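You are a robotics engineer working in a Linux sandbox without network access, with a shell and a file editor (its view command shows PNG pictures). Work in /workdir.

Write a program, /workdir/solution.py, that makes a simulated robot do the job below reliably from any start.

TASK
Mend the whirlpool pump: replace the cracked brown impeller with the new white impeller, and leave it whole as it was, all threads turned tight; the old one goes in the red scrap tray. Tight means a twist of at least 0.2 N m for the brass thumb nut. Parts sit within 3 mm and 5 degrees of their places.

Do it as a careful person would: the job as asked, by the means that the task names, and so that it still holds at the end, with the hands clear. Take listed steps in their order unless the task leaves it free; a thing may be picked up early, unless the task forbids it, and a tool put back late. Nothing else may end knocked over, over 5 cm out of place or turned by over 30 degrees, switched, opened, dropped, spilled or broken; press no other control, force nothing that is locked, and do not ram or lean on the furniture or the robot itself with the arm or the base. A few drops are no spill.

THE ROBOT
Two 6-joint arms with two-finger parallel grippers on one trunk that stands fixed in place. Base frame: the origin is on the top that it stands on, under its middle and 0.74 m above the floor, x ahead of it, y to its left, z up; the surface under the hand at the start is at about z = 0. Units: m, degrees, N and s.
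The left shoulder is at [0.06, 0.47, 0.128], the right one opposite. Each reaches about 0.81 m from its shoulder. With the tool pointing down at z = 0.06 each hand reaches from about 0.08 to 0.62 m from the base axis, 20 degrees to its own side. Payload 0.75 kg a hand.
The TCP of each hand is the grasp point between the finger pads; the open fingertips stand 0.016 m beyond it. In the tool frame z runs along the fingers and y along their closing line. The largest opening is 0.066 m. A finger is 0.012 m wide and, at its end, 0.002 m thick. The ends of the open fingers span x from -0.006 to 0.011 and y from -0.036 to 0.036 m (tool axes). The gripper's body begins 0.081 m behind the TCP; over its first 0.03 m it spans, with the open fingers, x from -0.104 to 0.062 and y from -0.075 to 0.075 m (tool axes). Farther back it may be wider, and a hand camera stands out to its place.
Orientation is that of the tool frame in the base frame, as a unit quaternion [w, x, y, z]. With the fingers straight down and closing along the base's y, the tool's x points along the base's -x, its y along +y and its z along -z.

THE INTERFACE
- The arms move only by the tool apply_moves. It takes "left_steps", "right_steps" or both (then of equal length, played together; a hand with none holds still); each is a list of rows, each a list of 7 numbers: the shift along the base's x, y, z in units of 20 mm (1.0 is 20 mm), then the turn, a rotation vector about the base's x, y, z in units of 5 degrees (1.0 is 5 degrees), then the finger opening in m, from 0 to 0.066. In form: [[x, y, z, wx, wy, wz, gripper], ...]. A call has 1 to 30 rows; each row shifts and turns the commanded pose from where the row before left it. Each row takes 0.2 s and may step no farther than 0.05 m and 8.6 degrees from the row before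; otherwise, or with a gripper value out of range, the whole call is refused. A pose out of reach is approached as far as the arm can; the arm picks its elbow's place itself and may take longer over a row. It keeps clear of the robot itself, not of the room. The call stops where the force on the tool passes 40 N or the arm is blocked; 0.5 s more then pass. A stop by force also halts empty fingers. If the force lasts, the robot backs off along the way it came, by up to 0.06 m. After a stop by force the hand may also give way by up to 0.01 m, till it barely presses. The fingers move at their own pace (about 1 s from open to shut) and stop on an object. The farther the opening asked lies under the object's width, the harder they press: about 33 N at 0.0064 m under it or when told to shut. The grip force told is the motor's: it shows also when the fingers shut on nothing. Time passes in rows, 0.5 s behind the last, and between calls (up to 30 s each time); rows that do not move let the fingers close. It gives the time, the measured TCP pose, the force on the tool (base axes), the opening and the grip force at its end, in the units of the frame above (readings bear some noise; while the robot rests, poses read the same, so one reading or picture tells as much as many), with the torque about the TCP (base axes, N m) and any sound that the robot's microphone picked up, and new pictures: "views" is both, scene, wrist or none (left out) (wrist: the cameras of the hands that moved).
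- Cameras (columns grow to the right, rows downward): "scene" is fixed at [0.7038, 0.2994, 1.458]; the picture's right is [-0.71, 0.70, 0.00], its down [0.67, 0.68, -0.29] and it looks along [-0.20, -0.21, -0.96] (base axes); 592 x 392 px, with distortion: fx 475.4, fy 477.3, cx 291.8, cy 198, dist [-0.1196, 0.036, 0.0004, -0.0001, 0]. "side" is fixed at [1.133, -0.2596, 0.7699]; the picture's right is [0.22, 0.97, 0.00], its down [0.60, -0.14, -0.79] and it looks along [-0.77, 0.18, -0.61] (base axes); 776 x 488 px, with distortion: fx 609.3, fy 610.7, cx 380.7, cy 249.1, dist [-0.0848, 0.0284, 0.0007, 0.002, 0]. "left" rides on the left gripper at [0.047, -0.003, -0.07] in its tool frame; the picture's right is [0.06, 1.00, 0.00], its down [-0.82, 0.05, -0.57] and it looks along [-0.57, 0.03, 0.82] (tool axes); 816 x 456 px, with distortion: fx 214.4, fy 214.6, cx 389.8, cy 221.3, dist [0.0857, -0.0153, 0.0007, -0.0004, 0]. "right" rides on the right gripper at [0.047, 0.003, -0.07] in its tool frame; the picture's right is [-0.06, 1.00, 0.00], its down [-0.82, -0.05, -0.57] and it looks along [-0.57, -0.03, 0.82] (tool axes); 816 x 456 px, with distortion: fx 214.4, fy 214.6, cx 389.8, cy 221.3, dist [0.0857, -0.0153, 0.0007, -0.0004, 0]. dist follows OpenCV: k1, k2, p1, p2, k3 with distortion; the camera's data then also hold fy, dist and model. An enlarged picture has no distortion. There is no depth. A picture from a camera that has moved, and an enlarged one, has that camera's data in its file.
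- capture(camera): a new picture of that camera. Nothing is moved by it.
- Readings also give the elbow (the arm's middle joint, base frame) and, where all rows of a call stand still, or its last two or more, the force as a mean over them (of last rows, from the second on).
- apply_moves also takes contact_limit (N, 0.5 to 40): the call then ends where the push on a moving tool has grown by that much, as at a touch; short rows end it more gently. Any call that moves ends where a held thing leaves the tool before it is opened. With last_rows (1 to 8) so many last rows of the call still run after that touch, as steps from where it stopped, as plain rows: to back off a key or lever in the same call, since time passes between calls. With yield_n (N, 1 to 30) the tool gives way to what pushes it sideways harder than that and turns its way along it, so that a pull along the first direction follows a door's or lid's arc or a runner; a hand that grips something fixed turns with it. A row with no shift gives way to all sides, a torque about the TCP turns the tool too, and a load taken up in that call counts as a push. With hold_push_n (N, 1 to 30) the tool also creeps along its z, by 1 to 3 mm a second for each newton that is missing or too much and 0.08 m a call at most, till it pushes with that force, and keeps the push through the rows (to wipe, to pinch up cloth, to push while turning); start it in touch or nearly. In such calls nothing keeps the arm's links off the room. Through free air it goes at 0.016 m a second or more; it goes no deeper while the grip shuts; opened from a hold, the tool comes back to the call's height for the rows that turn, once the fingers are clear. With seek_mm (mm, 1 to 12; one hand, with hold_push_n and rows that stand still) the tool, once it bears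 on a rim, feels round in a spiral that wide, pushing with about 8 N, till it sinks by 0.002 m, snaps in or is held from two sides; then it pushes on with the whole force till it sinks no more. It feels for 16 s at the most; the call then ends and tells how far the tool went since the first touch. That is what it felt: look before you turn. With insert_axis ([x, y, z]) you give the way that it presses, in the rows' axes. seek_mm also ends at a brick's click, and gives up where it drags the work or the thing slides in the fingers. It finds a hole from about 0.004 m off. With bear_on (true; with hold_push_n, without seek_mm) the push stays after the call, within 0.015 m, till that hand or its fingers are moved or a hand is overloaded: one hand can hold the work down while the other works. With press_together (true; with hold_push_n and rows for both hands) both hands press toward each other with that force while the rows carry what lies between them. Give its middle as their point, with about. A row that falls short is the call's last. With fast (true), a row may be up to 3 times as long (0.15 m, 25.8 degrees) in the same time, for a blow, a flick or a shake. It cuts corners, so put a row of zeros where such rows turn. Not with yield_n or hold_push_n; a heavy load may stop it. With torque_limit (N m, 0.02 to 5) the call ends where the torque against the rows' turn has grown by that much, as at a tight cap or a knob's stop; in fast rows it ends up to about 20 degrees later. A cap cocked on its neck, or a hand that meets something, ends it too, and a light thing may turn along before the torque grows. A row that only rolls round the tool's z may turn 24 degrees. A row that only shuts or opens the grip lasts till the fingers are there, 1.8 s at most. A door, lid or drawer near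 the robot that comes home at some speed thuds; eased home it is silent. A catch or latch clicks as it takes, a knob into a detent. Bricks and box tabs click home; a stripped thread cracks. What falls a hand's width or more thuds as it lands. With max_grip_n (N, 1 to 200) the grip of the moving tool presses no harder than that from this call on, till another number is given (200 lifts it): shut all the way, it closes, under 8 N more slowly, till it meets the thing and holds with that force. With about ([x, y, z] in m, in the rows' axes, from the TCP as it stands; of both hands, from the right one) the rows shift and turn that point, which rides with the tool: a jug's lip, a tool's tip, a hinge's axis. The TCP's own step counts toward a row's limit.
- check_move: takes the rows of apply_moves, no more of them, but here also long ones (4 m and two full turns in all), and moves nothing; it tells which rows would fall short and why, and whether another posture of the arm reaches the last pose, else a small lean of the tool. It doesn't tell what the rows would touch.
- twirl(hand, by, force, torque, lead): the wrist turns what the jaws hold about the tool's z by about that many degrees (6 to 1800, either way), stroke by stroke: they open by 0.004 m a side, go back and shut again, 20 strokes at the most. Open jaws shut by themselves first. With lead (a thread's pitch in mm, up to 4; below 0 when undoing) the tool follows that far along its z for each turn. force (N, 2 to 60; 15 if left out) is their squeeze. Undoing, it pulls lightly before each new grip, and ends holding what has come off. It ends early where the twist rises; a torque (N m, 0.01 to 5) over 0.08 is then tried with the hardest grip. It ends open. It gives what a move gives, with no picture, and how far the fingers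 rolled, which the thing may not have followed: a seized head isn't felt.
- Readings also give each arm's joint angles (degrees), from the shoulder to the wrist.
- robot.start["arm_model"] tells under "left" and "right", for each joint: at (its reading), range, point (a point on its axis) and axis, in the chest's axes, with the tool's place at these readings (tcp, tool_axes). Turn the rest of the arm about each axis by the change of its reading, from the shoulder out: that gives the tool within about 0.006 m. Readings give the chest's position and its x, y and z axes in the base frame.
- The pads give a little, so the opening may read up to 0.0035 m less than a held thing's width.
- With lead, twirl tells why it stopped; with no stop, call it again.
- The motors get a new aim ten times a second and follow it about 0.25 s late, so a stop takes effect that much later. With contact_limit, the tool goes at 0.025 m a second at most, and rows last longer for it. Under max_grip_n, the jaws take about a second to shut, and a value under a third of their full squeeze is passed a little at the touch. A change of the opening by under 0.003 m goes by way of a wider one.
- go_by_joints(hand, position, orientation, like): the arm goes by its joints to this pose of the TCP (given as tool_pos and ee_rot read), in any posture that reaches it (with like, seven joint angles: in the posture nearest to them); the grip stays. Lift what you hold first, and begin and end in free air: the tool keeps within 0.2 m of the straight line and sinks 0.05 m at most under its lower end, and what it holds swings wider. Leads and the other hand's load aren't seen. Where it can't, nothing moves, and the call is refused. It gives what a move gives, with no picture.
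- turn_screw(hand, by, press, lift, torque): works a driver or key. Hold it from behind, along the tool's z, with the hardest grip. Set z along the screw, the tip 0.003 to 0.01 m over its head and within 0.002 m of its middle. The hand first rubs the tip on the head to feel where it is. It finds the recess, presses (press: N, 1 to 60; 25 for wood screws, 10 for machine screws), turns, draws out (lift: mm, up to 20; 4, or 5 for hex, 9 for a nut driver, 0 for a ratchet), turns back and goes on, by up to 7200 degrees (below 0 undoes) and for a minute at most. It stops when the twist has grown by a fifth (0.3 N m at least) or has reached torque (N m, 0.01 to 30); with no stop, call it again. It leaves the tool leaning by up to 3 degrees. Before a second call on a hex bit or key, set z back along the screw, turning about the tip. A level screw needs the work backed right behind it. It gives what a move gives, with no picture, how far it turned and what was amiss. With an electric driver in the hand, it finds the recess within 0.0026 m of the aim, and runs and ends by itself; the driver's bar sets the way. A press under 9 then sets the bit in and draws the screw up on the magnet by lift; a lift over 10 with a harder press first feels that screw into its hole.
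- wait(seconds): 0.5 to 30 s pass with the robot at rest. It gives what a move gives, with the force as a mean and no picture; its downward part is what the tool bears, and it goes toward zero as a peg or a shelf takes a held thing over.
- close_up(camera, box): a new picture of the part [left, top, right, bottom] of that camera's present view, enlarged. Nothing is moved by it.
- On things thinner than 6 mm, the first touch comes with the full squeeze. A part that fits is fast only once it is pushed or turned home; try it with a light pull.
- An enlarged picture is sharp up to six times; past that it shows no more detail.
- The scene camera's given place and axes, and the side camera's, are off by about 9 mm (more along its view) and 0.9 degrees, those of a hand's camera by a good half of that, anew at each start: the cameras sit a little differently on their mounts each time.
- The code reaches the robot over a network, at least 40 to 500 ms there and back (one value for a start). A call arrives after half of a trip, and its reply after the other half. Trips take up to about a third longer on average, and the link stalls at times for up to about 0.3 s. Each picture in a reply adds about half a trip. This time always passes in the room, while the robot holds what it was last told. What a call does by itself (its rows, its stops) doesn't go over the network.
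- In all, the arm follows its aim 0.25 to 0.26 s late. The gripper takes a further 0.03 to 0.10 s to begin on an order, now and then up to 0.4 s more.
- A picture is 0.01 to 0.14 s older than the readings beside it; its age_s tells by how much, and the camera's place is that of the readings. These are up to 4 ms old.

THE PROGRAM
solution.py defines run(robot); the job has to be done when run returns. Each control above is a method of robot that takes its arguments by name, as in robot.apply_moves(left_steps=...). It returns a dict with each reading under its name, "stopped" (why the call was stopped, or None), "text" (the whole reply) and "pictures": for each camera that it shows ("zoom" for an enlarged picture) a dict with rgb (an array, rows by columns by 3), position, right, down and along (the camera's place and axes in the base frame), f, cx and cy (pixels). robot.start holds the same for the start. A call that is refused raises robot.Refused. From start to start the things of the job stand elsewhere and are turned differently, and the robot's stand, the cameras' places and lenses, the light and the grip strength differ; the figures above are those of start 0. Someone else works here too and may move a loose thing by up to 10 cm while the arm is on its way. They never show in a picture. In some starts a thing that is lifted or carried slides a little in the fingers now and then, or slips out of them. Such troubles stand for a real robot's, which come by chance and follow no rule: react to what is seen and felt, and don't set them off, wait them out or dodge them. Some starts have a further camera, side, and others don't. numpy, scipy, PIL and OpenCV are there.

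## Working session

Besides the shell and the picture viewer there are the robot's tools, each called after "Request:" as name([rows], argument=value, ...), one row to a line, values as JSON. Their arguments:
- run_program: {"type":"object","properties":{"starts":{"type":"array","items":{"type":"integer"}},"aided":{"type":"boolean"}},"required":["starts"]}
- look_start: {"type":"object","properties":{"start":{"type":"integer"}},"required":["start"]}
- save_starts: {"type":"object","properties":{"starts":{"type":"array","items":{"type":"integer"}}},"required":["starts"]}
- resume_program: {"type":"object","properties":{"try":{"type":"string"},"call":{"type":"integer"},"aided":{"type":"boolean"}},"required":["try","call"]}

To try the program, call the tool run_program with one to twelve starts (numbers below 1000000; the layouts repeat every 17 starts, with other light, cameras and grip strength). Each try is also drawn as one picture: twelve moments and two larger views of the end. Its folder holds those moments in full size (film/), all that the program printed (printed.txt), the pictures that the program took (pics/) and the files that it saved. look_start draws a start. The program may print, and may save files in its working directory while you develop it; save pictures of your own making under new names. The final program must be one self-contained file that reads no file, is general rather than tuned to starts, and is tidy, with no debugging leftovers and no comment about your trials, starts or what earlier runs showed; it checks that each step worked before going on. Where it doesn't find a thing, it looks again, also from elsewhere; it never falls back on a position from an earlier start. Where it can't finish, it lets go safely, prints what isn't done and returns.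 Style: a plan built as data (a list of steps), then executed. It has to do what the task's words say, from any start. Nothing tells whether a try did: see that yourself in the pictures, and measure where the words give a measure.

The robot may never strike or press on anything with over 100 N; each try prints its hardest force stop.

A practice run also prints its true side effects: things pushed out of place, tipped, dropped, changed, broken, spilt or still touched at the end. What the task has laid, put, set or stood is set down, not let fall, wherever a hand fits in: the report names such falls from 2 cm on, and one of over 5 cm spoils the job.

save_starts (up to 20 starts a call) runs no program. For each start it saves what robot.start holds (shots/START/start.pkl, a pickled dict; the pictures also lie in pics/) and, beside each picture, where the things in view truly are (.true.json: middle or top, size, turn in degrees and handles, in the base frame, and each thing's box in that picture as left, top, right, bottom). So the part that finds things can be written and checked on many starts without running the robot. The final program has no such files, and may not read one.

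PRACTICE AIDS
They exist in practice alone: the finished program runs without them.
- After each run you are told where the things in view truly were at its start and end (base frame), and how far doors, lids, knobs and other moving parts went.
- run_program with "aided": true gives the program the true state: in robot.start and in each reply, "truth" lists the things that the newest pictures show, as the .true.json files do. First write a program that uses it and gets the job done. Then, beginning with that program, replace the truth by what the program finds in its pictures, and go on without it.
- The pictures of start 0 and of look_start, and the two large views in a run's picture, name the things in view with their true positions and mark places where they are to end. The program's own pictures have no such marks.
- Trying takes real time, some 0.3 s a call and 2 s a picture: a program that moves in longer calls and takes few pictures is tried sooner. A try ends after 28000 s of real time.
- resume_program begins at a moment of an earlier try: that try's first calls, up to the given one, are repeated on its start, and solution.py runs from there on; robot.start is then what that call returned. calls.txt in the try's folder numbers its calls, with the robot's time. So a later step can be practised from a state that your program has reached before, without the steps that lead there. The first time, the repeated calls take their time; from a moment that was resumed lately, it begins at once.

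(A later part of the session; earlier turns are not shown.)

```bash
cd /workdir && cat src/f_eyes.py; cat ed.py full.sh brief.sh fake.py
```

```text
# ---------------------------------------------------------------- finding and measuring

MIDDLE = np.array([0.25, 0, 0])
OVERHEAD = (0.005, 0, 0.17)
ASLANT = [(0.02, -0.13, 0.18), (0.02, 0.13, 0.18)]


class Bench:
    """The robot at its table: it brings the arms where they are needed and keeps track of where things are."""

    def __init__(self, robot):
        self.robot, self.parts = robot, pump_parts()
        self.arms = [Arm(robot, side) for side in ("left", "right")]
        self.room = Room(self.arms, list(self.parts.values()))
        self.arm, self.pump_measured, self.scene = None, False, None

    @property
    def laden(self):
        """The arm that holds a part, if any does."""
        return next((arm for arm in self.arms if arm.load), None)

    def go(self, arm, goal):
        """Brings an arm to a pose through free air, after the other one has made way."""
        if arm is not self.arm:
            self.park()
            self.arm = arm
        arm.follow(self.room.route(arm, goal))
        if norm((arm.read - arm.aim)[:3, 3]) > 0.035:
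            arm.aim = arm.read
            raise Trouble(f"the {arm.side} arm fell short of its goal")

    def park(self):
        if self.arm:
            self.go(self.arm, self.arm.parking)
            self.arm = None

    def withdraw(self):
        for arm in sorted(self.arms, key=lambda arm: arm is not self.arm):
            if norm((arm.aim - arm.parking)[:3, 3]) > 0.02:
                self.go(arm, arm.parking)
        self.arm = None

    def prepare(self, arm):
        """Calibrates an arm's camera over bare wood before that arm first handles something."""
        points = self.room.table[np.argsort(-self.room.free)]
        points = points[np.abs(lengths(points - arm.shoulder) - 0.44) < 0.14]
        for point in points[:30:10]:
            if not arm.calibrated:
                arm.opening = 0.045
                self.go(*self.room.vantage([arm], point, [(-0.04, 0, 0.117)]))
                arm.calibrate()
        if not arm.calibrated:
            raise Trouble(f"the {arm.side} camera doesn't show its fingertips clearly")

    def survey(self):
        """Finds everything in the scene camera's picture, which the pump sets right once a hand has measured it."""
        self.withdraw()
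        room, new = self.room, self.parts[NEW]
        view = View(self.robot.capture(camera="scene")["pictures"]["scene"])
        camera = view.pose
        if self.pump_measured:
            score, pump = search_pattern(view, camera, self.pump_colours(), room.pump[:3, 3], 0.06, 0.015)
            camera, room.floor = shifted(camera, (room.pump - pump)[:3, 3] * (score > 0.7)), 0.0
        room.map_table(view, camera)

        def seek(pattern, pitch, yaws=(0,), height=0.0):
            return search_pattern(view, camera, pattern, MIDDLE + UP * height, 0.6, pitch, yaws, room.on_table)

        if not self.pump_measured:
            room.place_pump(seek(self.pump_colours(), 0.015, height=DECK)[1])
        _, room.tray = seek(TRAY_COLOURS, 0.02, np.arange(0, 180, 20))
        _, leaflet = seek(LEAFLET_COLOURS, 0.025, np.arange(0, 360, 12))
        faces_away = (inverse(leaflet) @ room.pump)[1, 3] > 0.03
        room.leaflet = leaflet @ upright((0, 0, 0), 180 * faces_away)
        if all(part.on_pump is not None for part in self.parts.values() if part is not new):
            score, new.at = seek(IMPELLER_COLOURS, 0.01)
            new.lost, self.scene = score < 0.88, (view, camera)

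    def pump_colours(self):
        return PUMP_COLOURS if self.parts[LID].on_pump is not None else PUMP_COLOURS[:-1]

    def pump_shape(self):
        """The pump with what is on it just now."""
        closed = self.parts[LID].on_pump is not None
        shape = list(FLANGE if closed else RIM)
        for part in self.parts.values():
            if part.on_pump is not None and not (closed and part.shape is IMPELLER):
                shape += moved(part.shape, part.on_pump)
        return shape + [body for stud in STUDS for body in moved(STUD, stud)]

    def overlook(self, spot):
        """Looks from high above for the pump round a spot and measures its turn; tells whether it is there."""
        room, point, shape = self.room, spot + UP * DECK, self.pump_shape()
        arm, tool = room.vantage(self.arms, point, [(0, 0, 0.2)], self.arm)
        self.go(arm, tool)
        views = arm.look()
        _, at = search_pattern(views[0], arm.camera, self.pump_colours(), point, 0.15, 0.015)
        guesses = [shifted(at, (at - arm.camera)[:3, 3] * k) for k in (-0.06, -0.03, 0, 0.03, 0.06)]
        central = [body for body in shape if norm(body.middle[:2]) < MM]
        at, _ = arm.find(views, central, guesses, 0.02, (12, 12, 12, 4, 4, 4))
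        views = arm.look(at[:3, 3], 0.11)[::-1]
        guesses = [at @ upright((0, 0, 0), yaw) for yaw in range(0, 360, 5)]
        at, _ = arm.find(views, [body for body in shape if body not in central], guesses, 0.004, (3, 3, 3, 2, 2, 4))
        at, share = arm.fit(views, shape, at, (6, 6, 6, 3, 3, 3))
        self.pump_measured = share > 0.5
        if self.pump_measured:
            room.place_pump(arm.level(at))
        return self.pump_measured

    def see_load(self, arm, views):
        """Measures how the held part sits in the fingers, where it may have slid or swung, and masks it."""
        part = arm.load
        at, share = arm.fit(views, part.shape, arm.tool @ arm.grasp, part.slack(3, 3))
        if share < 0.62:
            guesses = [arm.tool @ pose([0, 0, PADS + slide * MM], turn([0, swing, skew])) @ pose(-PADS * UP) @ arm.grasp
                       for swing in range(-30, 31, 10) for slide in (-4, 0, 4, 8) for skew in (-15, 0, 15)]
            pictures = [view.yellowness() for view in views if part.shape is NUT] + views
            at, share = max((at, share), arm.find(pictures, part.shape, guesses, 0.008, part.slack(3, 5), 6),
                            key=lambda found: found[1])
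        if share > 0.4:
            arm.grasp = inverse(arm.tool) @ at
        arm.mask(views, part.shape, arm.tool @ arm.grasp)

    def see_pump(self, arm, part=None, span=0.0):
        """Measures the pump anew from close by. Gives the pose in its frame of a part that is held or on it."""
        room = self.room
        views = arm.look(part.at[:3, 3] + UP * 0.01 if part and part.shape is NUT and not span else None)
        if arm.load:
            self.see_load(arm, views)
        if arm.load and arm.load.name == LID:
            return self.glimpse_pump(arm, views)
        if span:
            guesses = [room.pump @ upright(UP * z * MM, yaw) for z in (-12, -4, 4, 12) for yaw in (-5, 0, 5)]
            at, share = arm.find(views, self.pump_shape(), guesses, span, (8, 8, 8, 3, 3, 3))
        else:
            at, share = arm.fit(views, self.pump_shape(), room.pump, (4, 4, 2, 1.5, 1.5, 1.5))
        if share < 0.5:
            if span:
                self.pump_measured = False
                raise Trouble("the pump is not where it was")
            return self.see_pump(arm, part, 0.03)
        seen = arm.load and inverse(at) @ arm.tool @ arm.grasp
        if part and part is not arm.load:
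            guesses = [shifted(at @ part.on_pump, UP * z * MM) for z in range(-6, 7, 2)]
            seen, share = arm.find(views, part.shape, guesses, 0.002, part.slack(3, 2))
            seen = inverse(at) @ seen
        room.place_pump(arm.level(at))
        if arm.load:
            arm.load.at = arm.tool @ arm.grasp
        if share < 0.5:
            part.on_pump, part.lost = None, True
            raise Trouble(f"{part.name} is not in its place on the pump")
        if part and part.on_pump is not None and part.shape is NUT:
            room.place_part(part, shifted(part.at, UP * (seen - part.on_pump)[2, 3]))
        return seen

    def glimpse_pump(self, arm, views):
        """Like see_pump with the cover in the hand, which hides all but some of the flange, at best."""
        at, share = arm.fit(views, FLANGE, self.room.pump, (2.5, 2.5, 2, 0.2, 0.2, 0.2))
        if share > 0.35:
            self.room.place_pump(at)
        arm.load.at = arm.tool @ arm.grasp
        return inverse(self.room.pump) @ arm.load.at

    def views_of(self, arm, part, point=None, radius=0.0):
        """The hand camera's pictures with the other parts masked; for a fallen nut, their yellowness as well."""
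        views = arm.look(point, radius)
        for other in self.parts.values():
            if other is not part and other.at is not None and not other.lost:
                if other.shape is NUT or other.on_pump is None:
                    arm.mask(views, other.shape, other.at)
        fallen = part.shape is NUT and point is not None and (part.lost or tilt_of(part.at) > 15)
        return [view.yellowness() for view in views if fallen] + views

    def see_part(self, arm, part, span=0.0):
        """Measures a part anew where it should be."""
        views = self.views_of(arm, part, part.middle if part.shape is NUT else None, 0.03 + span)
        if span:
            yaws = range(-30, 30, 10) if part.period == 60 else (-6, 0, 6) if part.period else (0,)
            heights, slack = ((-12, -4, 4, 12), (8, 6)) if span > 0.015 else ((-5, 0, 5), (6, 3))
            guesses = [shifted(part.at, UP * z * MM) @ upright((0, 0, 0), yaw) for z in heights for yaw in yaws]
            at, share = arm.find(views, part.shape, guesses, span, part.slack(*slack), 6)
        else:
            at, share = arm.fit(views, part.shape, part.at, part.slack(3, 2))
        if share > 0.57:
            self.room.place_part(part, at)
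        elif not span:
            self.see_part(arm, part, 0.02)
        elif part.on_pump is not None:
            self.see_pump(arm, part, 0.03)
        else:
            part.lost = True
            raise Trouble(f"{part.name} is not where it should be")

    def see_tray(self, spot):
        """Looks for the red tray round a spot, past the brown impeller; tells whether it is there."""
        old, room = self.parts[OLD], self.room
        arm, tool = room.vantage(self.arms, spot, ASLANT if self.laden else [OVERHEAD], self.arm)
        self.go(arm, tool)
        views = arm.look()
        if arm.load:
            self.see_load(arm, views)
        else:
            arm.mask(views, old.shape, old.at)
        score, at = search_pattern(views[0], arm.camera, TRAY_COLOURS, spot, 0.12, 0.015, np.arange(0, 180, 15))
        if score > 0.8:
            room.tray = at
        return score > 0.8

    # ---- looking for what is lost

    def round_about(self, spot, pitch):
        """Spots all over the table that are within reach, the nearest to one first."""
        spots = grid(spot * [1, 1, 0], 1.0, pitch)
        return sorted(spots[self.room.within_reach(spots)], key=lambda other: norm(other - spot))

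    @staticmethod
    def sweep(name, look, spots):
        """Looks for a thing at one spot after the other, as far as an arm has room to, till it is found."""
        for spot in spots:
            with suppress(NoRoom):
                if look(spot):
                    return
        raise Missing(f"{name} is nowhere to be seen")

    def find_pump(self):
        """Measures the pump where the scene camera shows it; failing that, looks all round."""
        self.survey()
        self.sweep("the pump", self.overlook, self.round_about(self.room.pump[:3, 3], 0.15))
        self.survey()

    def find_tray(self):
        """Measures the red tray where it was; failing that, where the scene camera now shows it, and all round."""
        if not self.see_tray(self.room.tray[:3, 3]):
            self.survey()
            self.sweep("the red tray", self.see_tray, self.round_about(self.room.tray[:3, 3], 0.18))

    def changes(self):
        """The places on the table at which the scene camera shows something new that no known part explains."""
        self.withdraw()
        before, camera = self.scene
        now = View(self.robot.capture(camera="scene")["pictures"]["scene"])
        now.hidden = cv2.dilate(before.tints["dark"].astype(np.uint8), np.ones((9, 9), np.uint8))
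        for part in self.parts.values():
            if part.at is not None and not part.lost:
                now.hide(carry(inverse(camera) @ part.at, circle(part.radius + 0.01, part.height / 2)))
        points = carry(camera, now.rays(now.changed_spots(before)))
        eye = camera[:3, 3]
        return eye + (points - eye) * (eye[2] / (eye[2] - points[:, 2:]))

    def hiding_places(self, last):
        """Where to look for a thing: where it last was, where the scene has changed, and then all round."""
        yield last
        yield from sorted(self.changes()[:5], key=lambda spot: norm(spot - last))
        yield from self.round_about(last, 0.13)

    def inspect(self, part, spot):
        """Looks from above for a part in any pose round a spot, on the pump or the table; tells whether it is there."""
        room = self.room
        levels = (room.pump[2, 3], 0.0) if norm((spot - room.pump[:3, 3])[:2]) < 0.11 else (0.0,)
        arm, tool = room.vantage(self.arms, spot + UP * levels[0], [OVERHEAD], self.arm)
        self.prepare(arm)
        arm.opening = OPEN
        self.go(arm, tool)
        for level in levels:
            at = self.pick_out(arm, part, spot + UP * level)
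            if at is not None:
                part.at, part.lost = at, False
                seen = inverse(room.pump @ part.seat) @ at
                if part.shape is NUT and norm(seen[:2, 3]) < 0.007 and abs(seen[2, 3]) < 0.014 and tilt_of(seen) < 8:
                    part.on_pump = shifted(part.seat, UP * (NUT_LOOSE - NUT_TIGHT))
                    room.place_pump(room.pump)
                return True
        return False

    def pick_out(self, arm, part, spot):
        """The pose in which the hand camera shows a part round a spot of the table or the pump's deck, or None."""
        views, span, heights = self.views_of(arm, part), 0.075, (-6, 8, 24) if spot[2] else (0,)
        if part.shape is NUT:
            score, at = search_pattern(views[0], arm.camera, NUT_COLOURS, spot, 0.13, 0.006)
            if score < 0.75:
                return None
            spot, span = at[:3, 3], 0.02
            views = self.views_of(arm, part, spot + UP * 0.013, 0.04)
        guesses = [shifted(rest, spot + UP * z * MM) for rest in part.rests() for z in heights]
        at, share = arm.find(views, part.shape, guesses, span, part.slack(10, 12), 16)
        inside = carry(inverse(arm.camera) @ at, circle(0.6 * part.radius, part.height / 3))
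        pale, seen = views[-1].read_off(views[-1].tints["pale"], inside)
        right_colour = (pale.sum() > 0.3 * seen.sum()) == (part.name in (NEW, LID))
        borne = not spot[2] or norm((carry(at, UP * part.height / 2) - self.room.pump[:3, 3])[:2]) < 0.1
        return at if share > 0.57 and seen.mean() > 0.6 and right_colour and borne else None

    def locate(self, part):
        """Finds a part that is not where it should be."""
        part.lost, part.on_pump, part.endwise = True, None, False
        spots = self.hiding_places(carry(part.at, UP * part.height / 2) * [1, 1, 0])
        self.sweep(part.name, partial(self.inspect, part), filter(self.room.within_reach, spots))
def sub(f,a,b):
    s=open(f).read();assert s.count(a)==1,(f,a,s.count(a));open(f,'w').write(s.replace(a,b))
def cut(f,a,b,new):
    "replace from marker a up to (not including) marker b (None: end of file)"
    s=open(f).read();assert s.count(a)==1,(f,a,s.count(a));i=s.index(a);j=len(s) if b is None else s.index(b,i+1);open(f,'w').write(s[:i]+new+s[j:])
#!/bin/bash
awk -v a=${2:-0} -v b=${3:-99999} '$1>=a && $1<=b' runs/$1/log.txt | grep -v "twist" | sed 's/  */ /g' | cut -c1-${4:-170}
#!/bin/bash
# brief.sh RUN from to : log without sends/twists
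awk -v a=${2:-0} -v b=${3:-99999} '$1>=a && $1<=b' runs/$1/log.txt | grep -v "^ *[0-9]* *[0-9.]* *\(>\|twist\|TRUTH\|#\|pattern\)" | cut -c1-110
# offline stand-in for the robot: perfect vision, crude contacts; checks logic, row limits and planning
from vt2 import *
import vt,time,sys,io,contextlib
exec(open('/workdir/reach.py').read().split("if __name__")[0])
G=vt.__dict__
from vt import *
def scenefile(n):
    for d in sorted(glob.glob('runs/011_start*')+[d for d in glob.glob('runs/*_start*') if int(d[5:8])>=17]):
        f=[f for f in sorted(glob.glob(d+'/pics/0*_scene.png')) if '000_' not in f]
        if f and int(d.split('start')[1])%17==n: return f[0]
    return f'shots/{n}/pics/000_scene.png'
class Refused(Exception): pass
class Fake:
    Refused=Refused
    def __init__(s,n,seed=0,move=False):
        s.start=pickle.load(open(f'shots/{n}/start.pkl','rb'));s.n=n;s.t=0;s.rng=np.random.default_rng(seed)
        T=truth(n);g=lambda k:[t for t in T if k in t['name']]
        U=lambda t,z:upright([*t['centre'][:2],z],t['yaw'])
        s.pump=U(g('motor')[0],DECK);s.leaf=U(g('leaflet')[0],0);w=g('white')[0];s.white=U(w,w['centre'][2]-.016)
        s.scene=View(loadpic(scenefile(n)))
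        s.tray=U(g('red')[0],0) if g('red') else SP(s.scene,s.scene.pose,TRAY_COLOURS,np.array([.25,0,0]),.6,.02,np.arange(0,180,20))[1]
        s.parts=pump_parts()
        for p in s.parts.values(): p.at=s.pump@p.seat if p.on_pump is not None else s.white
        s.cmd={h:toolpose(s.start,h) for h in('left','right')};s.w={h:.066 for h in s.cmd};s.held={h:None for h in s.cmd};s.act=dict(s.cmd);s.tq=0;s.calls=0;s.pics=0;s.note=[]
    def stud(s,p):
        return p.shape is NUT and min(norm((s.pump@k-p.at)[:2,3]) for k in STUDS)<.003 and .13<p.at[2,3]<DECK+.0211
    def reply(s,h,stopped=None,text=''):
        r={'time_s':s.t,'stopped':stopped,'text':text}
        for k in s.cmd:
            x,y,z,w=Rotation.from_matrix(s.act[k][:3,:3]).as_quat()
            r.update({k+'_tool_pos':s.act[k][:3,3].tolist(),k+'_ee_rot':[w,x,y,z],k+'_width':s.w[k],k+'_joint angles':[0]*7,k+'_force':[0,0,(s.act[k][2,3]-s.cmd[k][2,3])*2000],k+'_wrist_torque':[0,0,s.tq]})
        return r
    def apply_moves(s,left_steps=None,right_steps=None,max_grip_n=None):
        h='left' if left_steps else 'right';rows=left_steps or right_steps;assert 1<=len(rows)<=30;s.calls+=1;s.t+=.9;arm=[a for a in s.job.arms if a.side==h][0]
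        for r in rows:
            d,w=np.array(r[:3])*.02,np.array(r[3:6])*5;c=s.cmd[h];s.t+=.2
            assert norm(d)<=.05 and 0<=r[6]<=.066 and (norm(w)<=8.6 or(norm(w)<=24 and norm(d)<1e-6 and norm(np.cross(w,c[:3,2]))<1e-3)),r
            s.cmd[h]=c=pose(c[:3,3]+d,turn(w)@c[:3,:3]);s.act[h]=c.copy()
            if np.isinf(arm.strain(c)): s.note.append(f'strain@{s.t:.0f}{h[0]}{np.round([*grip_of(c)[0],*grip_of(c)[1:]],2).tolist()}') if not s.note or not s.note[-1].startswith('strain') else 0
            g=s.job.room.clearance(arm,c,r[6],None,False) if 0 else 0
            if r[6]>.03:
                s.w[h]=r[6];s.held[h]=None;s.tq=0
            elif not s.held[h]:
                s.t+=.6;p=min(s.parts.values(),key=lambda p:norm(p.middle-grip_of(c)[0]))
                if norm(p.middle-grip_of(c)[0])<.012: s.held[h]=[p,inverse(c)@p.at];s.w[h]=p.width
                else: s.w[h]=0
            if s.held[h]:
                p,g=s.held[h];at=c@g
                if s.stud(p):
                    dy=wrap(yaw_of(at)-yaw_of(p.at));z=p.at[2,3]-DECK
                    if z<NUT_LOOSE-1e-5 or (abs(dy)>1 and z<NUT_LOOSE+1e-5):
                        z=min(z+dy/360*MM*.96,NUT_LOOSE);p.at=upright([*p.at[:2,3],DECK+max(z,NUT_TIGHT)],yaw_of(at))
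                        if z<NUT_TIGHT:
                            s.tq=min(s.tq+abs(dy)*.1,.6)
                        continue
                r_=norm((at-s.pump)[:2,3]);low=0 if r_>.1 else DECK+(NUT_LOOSE if p.shape is NUT else p.seat[2,3])
                up=max(0,low-at[2,3]);s.act[h]=shifted(c,UP*up);p.at=s.act[h]@g
        return s.reply(h)
    def go_by_joints(s,hand,position,orientation,like):
        w,x,y,z=orientation;n=pose(position,Rotation.from_quat([x,y,z,w]).as_matrix());assert norm(turn_vector(n@inverse(s.cmd[hand])))<3,turn_vector(n@inverse(s.cmd[hand]))
        s.cmd[hand]=s.act[hand]=n;return s.reply(hand)
    def capture(s,camera):
        s.pics+=1;return {'pictures':{'scene':loadpic(scenefile(s.n))}}
SP=G['search_pattern']
def sp(view,camera,pattern,middle,*a):
    return 1.0,(F.leaf if pattern is LEAFLET_COLOURS else F.tray if pattern is TRAY_COLOURS else F.parts[NEW].at if pattern is IMPELLER_COLOURS else upright(F.pump[:3,3])).copy()
def fit(arm,views,shape,guess,slack):
    if shape is NUT or shape is IMPELLER or shape is COVER:
        p=min([p for p in F.parts.values() if p.shape is shape],key=lambda p:norm((p.at-guess)[:3,3]))
        if norm((p.at-guess)[:3,3])>.03: return guess,.1
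        per=p.period or .01;d=yaw_of(inverse(p.at)@guess)
        return p.at@upright((0,0,0),round(d/per)*per),.8
    return F.pump.copy(),.8
def look(arm,point=None,radius=0): F.pics+=1+(point is not None);F.t+=.6;return [None]
def cal(arm): arm.calibrated=True;return 1
G['search_pattern']=sp;Arm.fit=fit;Arm.find=lambda arm,v,shape,gs,span,sl,keep=4:fit(arm,v,shape,gs[len(gs)//2],sl);Arm.look=look;Arm.mask=lambda*a:None;Arm.calibrate=cal
init=Job.__init__
def ji(self,robot): init(self,robot);robot.job=self
Job.__init__=ji
def spy(cls,name,fmt):
    f=getattr(cls,name)
    def g(self,*a,**k):
        r=f(self,*a,**k);m=fmt(self,a,r)
        if m: F.note.append(m)
        return r
    setattr(cls,name,g)
spy(Room,'stance',lambda s,a,r:f"T{r[0].side[0]}{grip_of(r[1])[2]:.0f}/{r[3]-r[2]:.0f}")
spy(Room,'best_grip',lambda s,a,r:f"G{a[0].name[4:7]}:{r[1].side[0]}{grip_of(r[2])[2]:.0f},{wrap(grip_of(r[2])[1]-bearing(a[0].middle-r[1].shoulder)):.0f}c{r[0]:.0f}" if r[1] else 'Gnone')
spy(Job,'put_down',lambda s,a,r:f"P({a[0].tool[0,3]:.2f},{a[0].tool[1,3]:.2f})")
def rt(s,a,r):
    g=s.clearance(a[0],shifted(np.array(r),-.012*UP),a[0].opening,laden=a[0].load is not None).min()
    return f'gap{g*1000:.0f}' if g<.005 and s.floor==0 else ''
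spy(Room,'route',rt)
if __name__=='__main__':
  for n in map(int,sys.argv[1:]) if sys.argv[1:] else range(17):
    F=Fake(n);t=time.time();out=io.StringIO()
    try:
        with contextlib.redirect_stdout(out): G['run'](F)
    finally: print(n,f'{F.t:.0f}s calls {F.calls} pics {F.pics} cpu {time.time()-t:.0f}',' '.join(F.note),[l for l in out.getvalue().split('\n') if l.startswith(('  ','Not'))][:8],flush=True)
```

```bash
cd /workdir && mkdir -p bak/src10 && cp src/*.py bak/src10/ && ls runs/038_start182 && grep -n "SLIP_ON\|TROUBLE" runs/038_start182/log.txt | head -30; cat runs/038_start182/printed.txt | tail -40
```

```text
calls.txt
film.png
log.txt
printed.txt
rec.pkl
solution.py
541: 412  927.4 SLIP_ON white impeller 0.026 0.004 20 0.0014
605: 445  993.8 SLIP_ON cover 0.021 0 8 0.0018
672: 484 1093.6 SLIP_ON first nut 0.021 0.012 8 0.0009
1036: 705 1474.4  !!TROUBLE the first nut does not go on
1039: 706 1476.3 SLIP_ON first nut 0.021 0.012 8 0.0009
1305: 893 1795.0 SLIP_ON second nut 0.021 0.012 8 0.0009
1511:1056 2099.3 SLIP_ON third nut 0.021 0.012 8 0.0009
1528:1070 2136.9   !!TROUBLE the third nut slipped out of the fingers
1532:1072 2140.5 SLIP_ON third nut 0.021 0.012 8 0.0009
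find the pump and the things round it
unscrew the first nut and lay it aside
unscrew the second nut and lay it aside
unscrew the third nut and lay it aside
lift the cover off and lay it aside
pull the brown impeller off and put it in the red tray
push the white impeller onto the shaft
put the cover back
screw the first nut on tight
   (call 705, t 1474.4)
  the first nut does not go on
screw the second nut on tight
screw the third nut on tight
   (call 1070, t 2136.9)
  the third nut slipped out of the fingers
take the hands away
The pump is mended.
sim 2433.8 real 3820 cpu 409
```

```bash
cd /workdir && cat src/b_fit.py
```

```text
# ---------------------------------------------------------------- pictures

WOOD = np.array([0.19, 0.34, 5.25])


class View:
    """One picture with its lens and the pose that the robot tells for its camera."""

    def __init__(self, picture):
        self.rgb = np.asarray(picture["rgb"])
        self.size = np.array(self.rgb.shape[1::-1])
        self.focal = np.array([picture["f"], picture.get("fy", picture["f"])], float)
        self.centre = np.array([picture["cx"], picture["cy"]], float)
        self.dist = np.asarray(picture.get("dist", np.zeros(5)), float)
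        u, _, vt = np.linalg.svd(np.column_stack([picture[k] for k in ("right", "down", "along")]))
        self.pose = pose(picture["position"], u @ vt)
        self.smooth = cv2.GaussianBlur(self.rgb.astype(np.float32), (0, 0), 0.8)
        self.hidden = np.zeros(self.rgb.shape[:2], np.uint8)
        self.maps = {}

    def project(self, points):
        """Pixels of points in the camera's frame; what the lens can't see lands far outside."""
        points = np.asarray(points, float)
        xy = points[..., :2] / np.maximum(points[..., 2:], 1e-3)
        x, y = np.moveaxis(np.clip(xy, -3, 3), -1, 0)
        k1, k2, p1, p2, k3 = self.dist
        r2 = np.minimum(x * x + y * y, 4.5)
        gain = 1 + r2 * (k1 + r2 * (k2 + r2 * k3))
        skew = np.stack([2 * p1 * x * y + p2 * (r2 + 2 * x * x), p1 * (r2 + 2 * y * y) + 2 * p2 * x * y], -1)
        return (xy * gain[..., None] + skew) * self.focal + self.centre

    def rays(self, pixels):
        """Directions of pixels in the camera's frame, at unit depth."""
        pixels = np.asarray(pixels, float)
        rays = np.concatenate([(pixels - self.centre) / self.focal, np.ones(pixels.shape[:-1] + (1,))], -1)
        for _ in range(12):
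            rays[..., :2] -= 0.8 * (self.project(rays) - pixels) / self.focal
        return rays

    def shows(self, pixels, margin=3):
        inside = np.all((pixels > margin) & (pixels < self.size - 1 - margin), -1)
        spot = np.where(inside[..., None], pixels, 0).round().astype(int)
        return inside & (self.hidden[spot[..., 1], spot[..., 0]] == 0)

    def edge_maps(self, blur):
        """For 16 directions of brightening, then 16 of either sign: how near such an edge runs, from 0 to 1."""
        if blur not in self.maps:
            dx, dy = (cv2.Sobel(self.smooth, cv2.CV_32F, i, 1 - i, scale=0.125) for i in (1, 0))
            channel = np.argmax(dx * dx + dy * dy, 2)[..., None]
            sign = np.sign(np.take_along_axis(dx, channel, 2)[..., 0] * dx.sum(2)
                           + np.take_along_axis(dy, channel, 2)[..., 0] * dy.sum(2))
            dx, dy = (np.take_along_axis(d, channel, 2)[..., 0] * sign for d in (dx, dy))
            strength = np.hypot(dx, dy) / (0.6 + self.smooth.mean(2) / 250) * (self.hidden == 0)
            worth, angle = strength ** 2 / (strength ** 2 + 64), np.arctan2(dy, dx)
            disc = cv2.getStructuringElement(cv2.MORPH_ELLIPSE, (2 * blur + 1,) * 2)
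            maps = [worth * np.maximum(np.cos(angle - k * np.pi / 8), 0) ** 12 for k in range(16)]
            maps = [cv2.GaussianBlur(cv2.dilate(m.astype(np.float32), disc), (0, 0), 0.6 * blur) for m in maps]
            self.maps[blur] = np.array(maps + [np.maximum(maps[k], maps[k - 8]) for k in range(16)])
        return self.maps[blur]

    @cached_property
    def tints(self):
        """Masks of the colours that matter, judged against the colour of the table's wood."""
        logs = np.log(self.smooth + 8)
        tone = np.dstack([logs[..., 0] - logs[..., 1], logs[..., 1] - logs[..., 2], logs[..., 1]])
        wood = WOOD
        for spread in (0.2, 0.12, 0.09, 0.09):
            likely = np.all(np.abs(tone - wood) < (spread, spread, 2.2 * spread), 2)
            wood = np.median(tone[likely], 0) if likely.mean() > 0.03 else wood
        red, yellow, light = np.moveaxis(tone - wood, 2, 0)
        tints = dict(wood=(np.abs(red) < 0.14) & (yellow > -0.13) & (yellow < 0.22) & (light > -0.27),
                     pale=(yellow < -0.06 - wood[1] / 4) & (red < 0) & (red > -0.16 - wood[1] / 4) & (light > -0.65),
                     red=(red > 0.27) & (logs[..., 0] > wood[2] - 1.0),
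                     brass=(yellow > 0.22) & (red < 0.4 * yellow) & (red > -0.25) & (light > -1.4),
                     dark=logs[..., 0] < wood[2] - 0.45)
        span = np.ones((int(self.focal[0] / 25),) * 2, np.uint8)
        tints["paper"] = cv2.morphologyEx(tints["pale"].astype(np.uint8), cv2.MORPH_CLOSE, span) > 0
        rough = cv2.morphologyEx(logs[..., 0], cv2.MORPH_GRADIENT, np.ones((5, 5), np.uint8))
        tints["plain red"] = tints["red"] & (rough < 0.08)
        return tints

    def yellowness(self):
        """A copy that shows only how yellow things are, so that brass stands out whatever it mirrors."""
        view, logs = copy(self), np.log(self.smooth + 8)
        view.smooth, view.maps = np.dstack([120 * (logs[..., 1] - logs[..., 2])] * 3), {}
        return view

    def changed_spots(self, before):
        """The pixels at which this picture differs from an earlier one of the same camera, the clearest first."""
        now, then = (np.log(view.smooth + 12) for view in (self, before))
        now -= np.median(now - then, (0, 1))
        near = np.ones((3, 3), np.uint8)
        gaps = excess(now - cv2.dilate(then, near)) + excess(cv2.erode(then, near) - now)
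        gaps = cv2.GaussianBlur(gaps.max(2), (0, 0), 2.5) * (self.hidden == 0)
        rows, columns = np.nonzero((gaps >= cv2.dilate(gaps, np.ones((25, 25), np.uint8))) & (gaps > 0.03))
        return np.column_stack([columns, rows])[np.argsort(-gaps[rows, columns])]

    def read_off(self, mask, points):
        """For points of the camera's frame: which are seen and lie in the mask, and which are seen at all."""
        pixels = self.project(points)
        seen = self.shows(pixels, 1) & (points[..., 2] > 0.02)
        spot = np.where(seen[..., None], pixels, 0).round().astype(int)
        return seen & mask[spot[..., 1], spot[..., 0]], seen

    def hide(self, points):
        """Masks what lies behind the hull of these points of the camera's frame."""
        if np.all(points[:, 2] < 0.3 * lengths(points)):
            return
        hull = [cv2.convexHull(np.clip(self.project(points), -20000, 20000).astype(np.int32))]
        cv2.fillPoly(self.hidden, hull, 1)
        cv2.polylines(self.hidden, hull, True, 1, int(3 + 0.02 * self.focal[0]))
        self.maps = {}

    def sample(self, pixels):
        spots = np.asarray(pixels, np.float32)
        return cv2.remap(self.smooth, spots[..., 0], spots[..., 1], cv2.INTER_LINEAR, borderMode=cv2.BORDER_REPLICATE)


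# ---------------------------------------------------------------- shapes and their edges

FORM_ERROR = 0.3 * MM


class Lathe:
    """A turned body. Its profile lists (radius, height, mark) in mm, up the outside and in over the top.

    Marks: "o" an edge only where it is an outline, "e" also where both of its faces show, "x" never.
    A further "+" or "-" tells that the picture gets brighter or darker away from the axis.
    """

    def __init__(self, profile, place=np.eye(4), facets=0, arc=None):
        self.profile, self.place, self.facets, self.arc = profile, place, facets, arc
        self.points = np.array([p[:2] for p in profile], float) * MM
        self.middle = carry(place, [0, 0, self.points[:, 1].mean()])
        step = np.diff(self.points, axis=0)
        normals = np.column_stack([step[:, 1], -step[:, 0]]) / np.hypot(*step.T)[:, None]
        self.normals = np.vstack([[0, -1], normals, [0, 1]])
        slim = np.cos(np.pi / facets) if facets else 1.0
        self.drums = [(min(a[0], b[0]) * slim, a[1], b[1]) for a, b in zip(self.points, self.points[1:])
                      if b[1] > a[1]]

    def moved(self, place):
        return Lathe(self.profile, place @ self.place, self.facets, self.arc)

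    def edges(self, eye):
        """Rows of point, tangent, point just clear of the surface, brightness step and whether it shows."""
        eye = carry(inverse(self.place), eye)
        rows = []
        for i, ((r, z), (_, _, mark)) in enumerate(zip(self.points, self.profile)):
            sign = ("+" in mark) - ("-" in mark)
            if "x" not in mark:
                rows.append(self._ring(eye, r, z, self.normals[i], self.normals[i + 1], mark, sign))
            if i and z - self.points[i - 1, 1] > 4 * MM and r == self.points[i - 1, 0]:
                rows.append(self._wall(eye, r, self.points[i - 1, 1], z, sign))
        if not rows:
            return np.zeros((0, 11))
        rows = np.vstack(rows)
        rows[:, 0:3] = carry(self.place, rows[:, 0:3])
        rows[:, 3:6] = rows[:, 3:6] @ self.place[:3, :3].T
        rows[:, 6:9] = carry(self.place, rows[:, 6:9])
        return rows

    def _ring(self, eye, r, z, below, above, mark, sign):
        count = 24 * int(np.clip(round(r / (8 * MM)) + 1, 1, 6))
        angle = (np.arange(count) + 0.5) * 2 * np.pi / count
        facing, radius = angle, np.full(count, r)
        if self.facets:
            pitch = 2 * np.pi / self.facets
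            facing = (np.floor(angle / pitch) + 0.5) * pitch
            radius = r * np.cos(pitch / 2) / np.cos(angle - facing)
        out = np.column_stack([np.cos(facing), np.sin(facing), np.zeros(count)])
        points = np.column_stack([radius * np.cos(angle), radius * np.sin(angle), np.full(count, z)])
        sight = eye - points
        sight /= np.linalg.norm(sight, axis=1)[:, None]
        faces = [n[0] * out + n[1] * UP for n in (below, above)]
        lit = [np.sum(face * sight, 1) for face in faces]
        shows = (np.maximum(*lit) > 0) if "e" in mark else (lit[0] * lit[1] < 0)
        if self.arc:
            shows &= np.abs(wrap(np.degrees(angle))) <= self.arc
        clear = points + 0.8 * MM * (faces[0] + faces[1])
        return np.column_stack([points, np.cross(UP, out), clear, np.full(count, sign), shows])

    @staticmethod
    def _wall(eye, r, low, high, sign):
        heights = np.linspace(low + MM, high - MM, 12)
        spread = np.degrees(np.arccos(min(1.0, r / max(norm(eye[:2]), 1e-6))))
        rows = []
        for side in (-1, 1):
            out = heading(bearing(eye) + side * spread)
            points = r * out + heights[:, None] * UP
            rows.append(np.column_stack([points, np.tile(side * UP, (12, 1)), points + 0.8 * MM * out,
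                                         np.full(12, sign), np.full(12, spread > 25)]))
        return np.vstack(rows)

    def blocks(self, points, eye):
        """Which of the sight lines from the points to the eye pass through this body."""
        back = inverse(self.place)
        start = carry(back, points)
        way = carry(back, eye) - start
        a = np.sum(way[:, :2] ** 2, 1) + 1e-12
        middle = -np.sum(way[:, :2] * start[:, :2], 1) / a
        miss = np.sum((start[:, :2] + middle[:, None] * way[:, :2]) ** 2, 1)
        rise = np.where(np.abs(way[:, 2]) < 1e-9, 1e-9, way[:, 2])
        blocked = np.zeros(len(start), bool)
        for r, low, high in self.drums:
            half = np.sqrt(np.maximum(r * r - miss, 0) / a)
            t0, t1 = (low - start[:, 2]) / rise, (high - start[:, 2]) / rise
            enter = np.maximum(np.maximum(middle - half, np.minimum(t0, t1)), 0)
            blocked |= enter < np.minimum(middle + half, np.maximum(t0, t1))
        return blocked


class Ridge:
    """A straight edge between two points (mm). With a sign of 1 it is brighter on its right hand in the picture."""

    drums = ()

    def __init__(self, start, end, count, sign=0):
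        self.ends, self.count, self.sign = np.array([start, end], float) * MM, count, sign
        self.middle = self.ends.mean(0)

    def moved(self, place):
        return Ridge(*carry(place, self.ends) / MM, self.count, self.sign)

    def edges(self, eye):
        points = np.linspace(*self.ends, self.count + 2)[1:-1]
        rest = np.ones((self.count, 1))
        return np.hstack([points, rest * unit(self.ends[1] - self.ends[0]), points, rest * self.sign, rest])


def moved(shape, place):
    return [body.moved(place) for body in shape]


def outline(shape, eye):
    """The edge rows of a shape, with those marked as not showing that it hides itself."""
    rows = np.vstack([body.edges(eye) for body in shape])
    for body in shape:
        if body.drums:
            seen = np.flatnonzero(rows[:, 10])
            rows[seen[body.blocks(rows[seen, 6:9], eye)], 10] = 0
    return rows


def trace(view, rows, at):
    """Pixels and picture normals (pointing away from the body's axis) of edge rows, and which of them show."""
    points = carry(at, rows[:, :3])
    pixels = view.project(points)
    along = view.project(points + 1e-4 * rows[:, 3:6] @ at[:3, :3].T) - pixels
    normals = np.column_stack([-along[:, 1], along[:, 0]]) / (np.hypot(*along.T)[:, None] + 1e-12)
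    return pixels, normals, (rows[:, 10] > 0) & (points[:, 2] > 0.01) & view.shows(pixels)


def match_edges(view, pixels, normals, signs, reach):
    """For each model point: the offset along its normal to the likeliest picture edge, and that edge's worth."""
    half = int(np.ceil(2.5 * reach)) + 2
    offsets = np.arange(-half, half + 1.0)
    line = pixels[:, None] + offsets[None, :, None] * normals[:, None]
    across = np.column_stack([normals[:, 1], -normals[:, 0]])[:, None]
    colours = sum(view.sample(line + k * across) for k in (-1.5, 0, 1.5)) / 3
    slope = (colours[:, 2:] - colours[:, :-2]) / 2
    strength = np.sqrt(np.mean(slope ** 2, 2)) / (0.6 + colours[:, 1:-1].mean(2) / 250)
    strength *= slope.sum(2) * signs[:, None] >= 0
    before, here, after = strength[:, :-2], strength[:, 1:-1], strength[:, 2:]
    peaks = (here >= before) & (here > after) & (here > 2.0) & view.shows(line[:, 2:-2], 1)
    place = offsets[2:-2] + 0.5 * (before - after) / np.minimum(before - 2 * here + after, -1e-6) * peaks
    worth = peaks * here / (here + 10.0)
    best = np.argmax(worth * np.exp(-0.5 * (place / reach) ** 2), 1)
    index = np.arange(len(pixels))
    return place[index, best], worth[index, best]


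def nudge(at, step, pivot):
    """A pose turned (degrees) about a pivot of its own frame and shifted (mm), both in its own axes."""
    spin = turn(step[3:])
    return at @ pose(pivot - spin @ pivot + step[:3] * MM, spin)


def fit_shape(views, shape, guess, slack, reaches=(6, 4, 3, 2, 1.5, 1, 1)):
    """The pose of a shape in the camera's frame that lays its edges on those of the views.

    slack gives how far the guess may be off: three shifts (mm) and three turns (degrees) in the shape's axes.
    Returns the pose, the share of the edges in view that were matched, and how many those are.
    """
    pivot = np.mean([body.middle for body in shape], 0)
    state, slack = np.zeros(6), np.maximum(slack, 1e-3)
    share, count = 0.0, 0
    for reach in reaches:
        at = nudge(guess, state, pivot)
        rows = outline(shape, inverse(at)[:3, 3])
        slopes, gaps, worths, widths = [], [], [], []
        for view in views:
            pixels, normals, seen = trace(view, rows, at)
            if seen.sum() < 5:
                continue
            pixels, normals, points = pixels[seen], normals[seen], rows[seen, :3]
            width = max(reach, FORM_ERROR * view.focal[0] / np.median(carry(at, points)[:, 2]))
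            gap, worth = match_edges(view, pixels, normals, rows[seen, 9], width)
            moves = [view.project(carry(nudge(guess, state + 0.01 * e, pivot), points)) - pixels for e in np.eye(6)]
            slopes.append(np.column_stack([np.sum(m * normals, 1) / 0.01 for m in moves]))
            gaps.append(gap)
            worths.append(worth)
            widths.append(np.full(len(gap), width))
        if not gaps:
            return at, 0.0, 0
        slopes, gaps, worths, widths = map(np.concatenate, (slopes, gaps, worths, widths))
        step = np.zeros(6)
        for _ in range(4):
            rest = gaps - slopes @ step
            weights = 0.15 * worths / widths ** 2 / (1 + (rest / (0.7 * widths)) ** 2) ** 2
            step = np.linalg.solve(slopes.T @ (weights[:, None] * slopes) + np.diag(slack ** -2.0),
                                   slopes.T @ (weights * gaps) - state / slack ** 2)
        state += step
        hits = np.minimum(worths / 0.35, 1) * np.exp(-0.5 * ((gaps - slopes @ step) / widths) ** 2)
        share, count = float(hits.mean()), len(gaps)
    return nudge(guess, state, pivot), share, count


def search_shape(view, shape, guesses, plane, span, blur, keep):
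    """The best few poses among the guesses, each shifted by up to span (m) along the x and y axes of plane."""
    maps, found = view.edge_maps(blur), []
    for guess in guesses:
        rows = outline(shape, inverse(guess)[:3, 3])
        rows = rows[rows[:, 10] > 0]
        rows = rows[np.linspace(0, len(rows) - 1, min(len(rows), 220)).astype(int)]
        _, normals, _ = trace(view, rows, guess)
        bins = np.round(np.arctan2(normals[:, 1], normals[:, 0]) * 8 / np.pi).astype(int)
        bins = np.where(rows[:, 9] == 0, bins % 16 + 16, (bins + 8 * (rows[:, 9] < 0)) % 16)
        points = carry(guess, rows[:, :3])
        pitch = 1.2 * blur * max(np.median(points[:, 2]), 0.05) / view.focal[0]
        shifts = grid(np.zeros(3), span, pitch) @ plane[:3, :3].T
        pixels = view.project(points + shifts[:, :, None])
        seen = view.shows(pixels)
        spot = np.where(seen[..., None], pixels, 0).round().astype(int)
        score = np.where(seen, maps[bins, spot[..., 1], spot[..., 0]], 0.25).mean(2).astype(np.float32)
        for j, i in np.argwhere(score >= cv2.dilate(score, np.ones((5, 5), np.uint8))):
            found.append((score[j, i], shifted(guess, shifts[j, i])))
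    found.sort(key=lambda item: -item[0])
    return [at for _, at in found[:keep]]


def find_shape(views, shape, guesses, plane, span, slack, blur=3, keep=4):
    """Searches for a shape in the first view and fits it to all; gives the pose of the best match."""
    fits = []
    for at in search_shape(views[0], shape, guesses, plane, span, blur, keep):
        at, _, _ = fit_shape(views[:1], shape, at, slack, [blur * k for k in (2.5, 2, 1.5, 1.2, 1)])
        fits.append(fit_shape(views, shape, at, slack, (6, 4, 2, 1.5, 1, 1) if views[1:] else (2, 1.5, 1, 1)))
    return max(fits, key=lambda fit: (fit[1] - 0.25) * np.sqrt(fit[2]))[0]


def search_pattern(view, camera, pattern, middle, span, pitch, yaws=(0,), allowed=lambda spots: 1):
    """The score and the upright pose with which a pattern of colours fits best at the allowed spots round the middle.

    A pattern lists (points in mm, tint, whether they show it).
    """
    def scores(spots, yaw):
        total = 0
        for points, tint, wanted in pattern:
            placed = carry(inverse(camera), spots)[..., None, :] + points * MM @ (camera[:3, :3].T @ turn(UP * yaw)).T
            hits, seen = view.read_off(view.tints[tint], placed)
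            right = (hits if wanted else seen & ~hits).sum(-1)
            total = total + (right + 0.6 * (~seen).sum(-1)) / len(points)
        return total / len(pattern) * allowed(spots)

    found, spots, step = [], grid(middle, span, pitch), np.ptp(yaws[:2])
    coarse = np.array([scores(spots, yaw) for yaw in yaws])
    best = coarse.max(0)
    for _ in range(8):
        j, i = np.unravel_index(best.argmax(), best.shape)
        spot, yaw = spots[j, i], yaws[coarse[:, j, i].argmax()]
        for scale in (1, 1, 0.5):
            near = grid(spot, pitch * scale, pitch * scale / 3).reshape(-1, 3)
            turns = np.unique(yaw + step * scale * np.linspace(-1, 1, 5))
            fine = np.array([scores(near, yaw) for yaw in turns])
            k, n = np.nonzero(fine >= fine.max() - 0.01)
            spot, yaw = near[n].mean(0), turns[k].mean()
        found.append((fine.max(), upright(spot, yaw)))
        best[max(j - 2, 0):j + 3, max(i - 2, 0):i + 3] = -1
    return max(found, key=lambda item: item[0])
```

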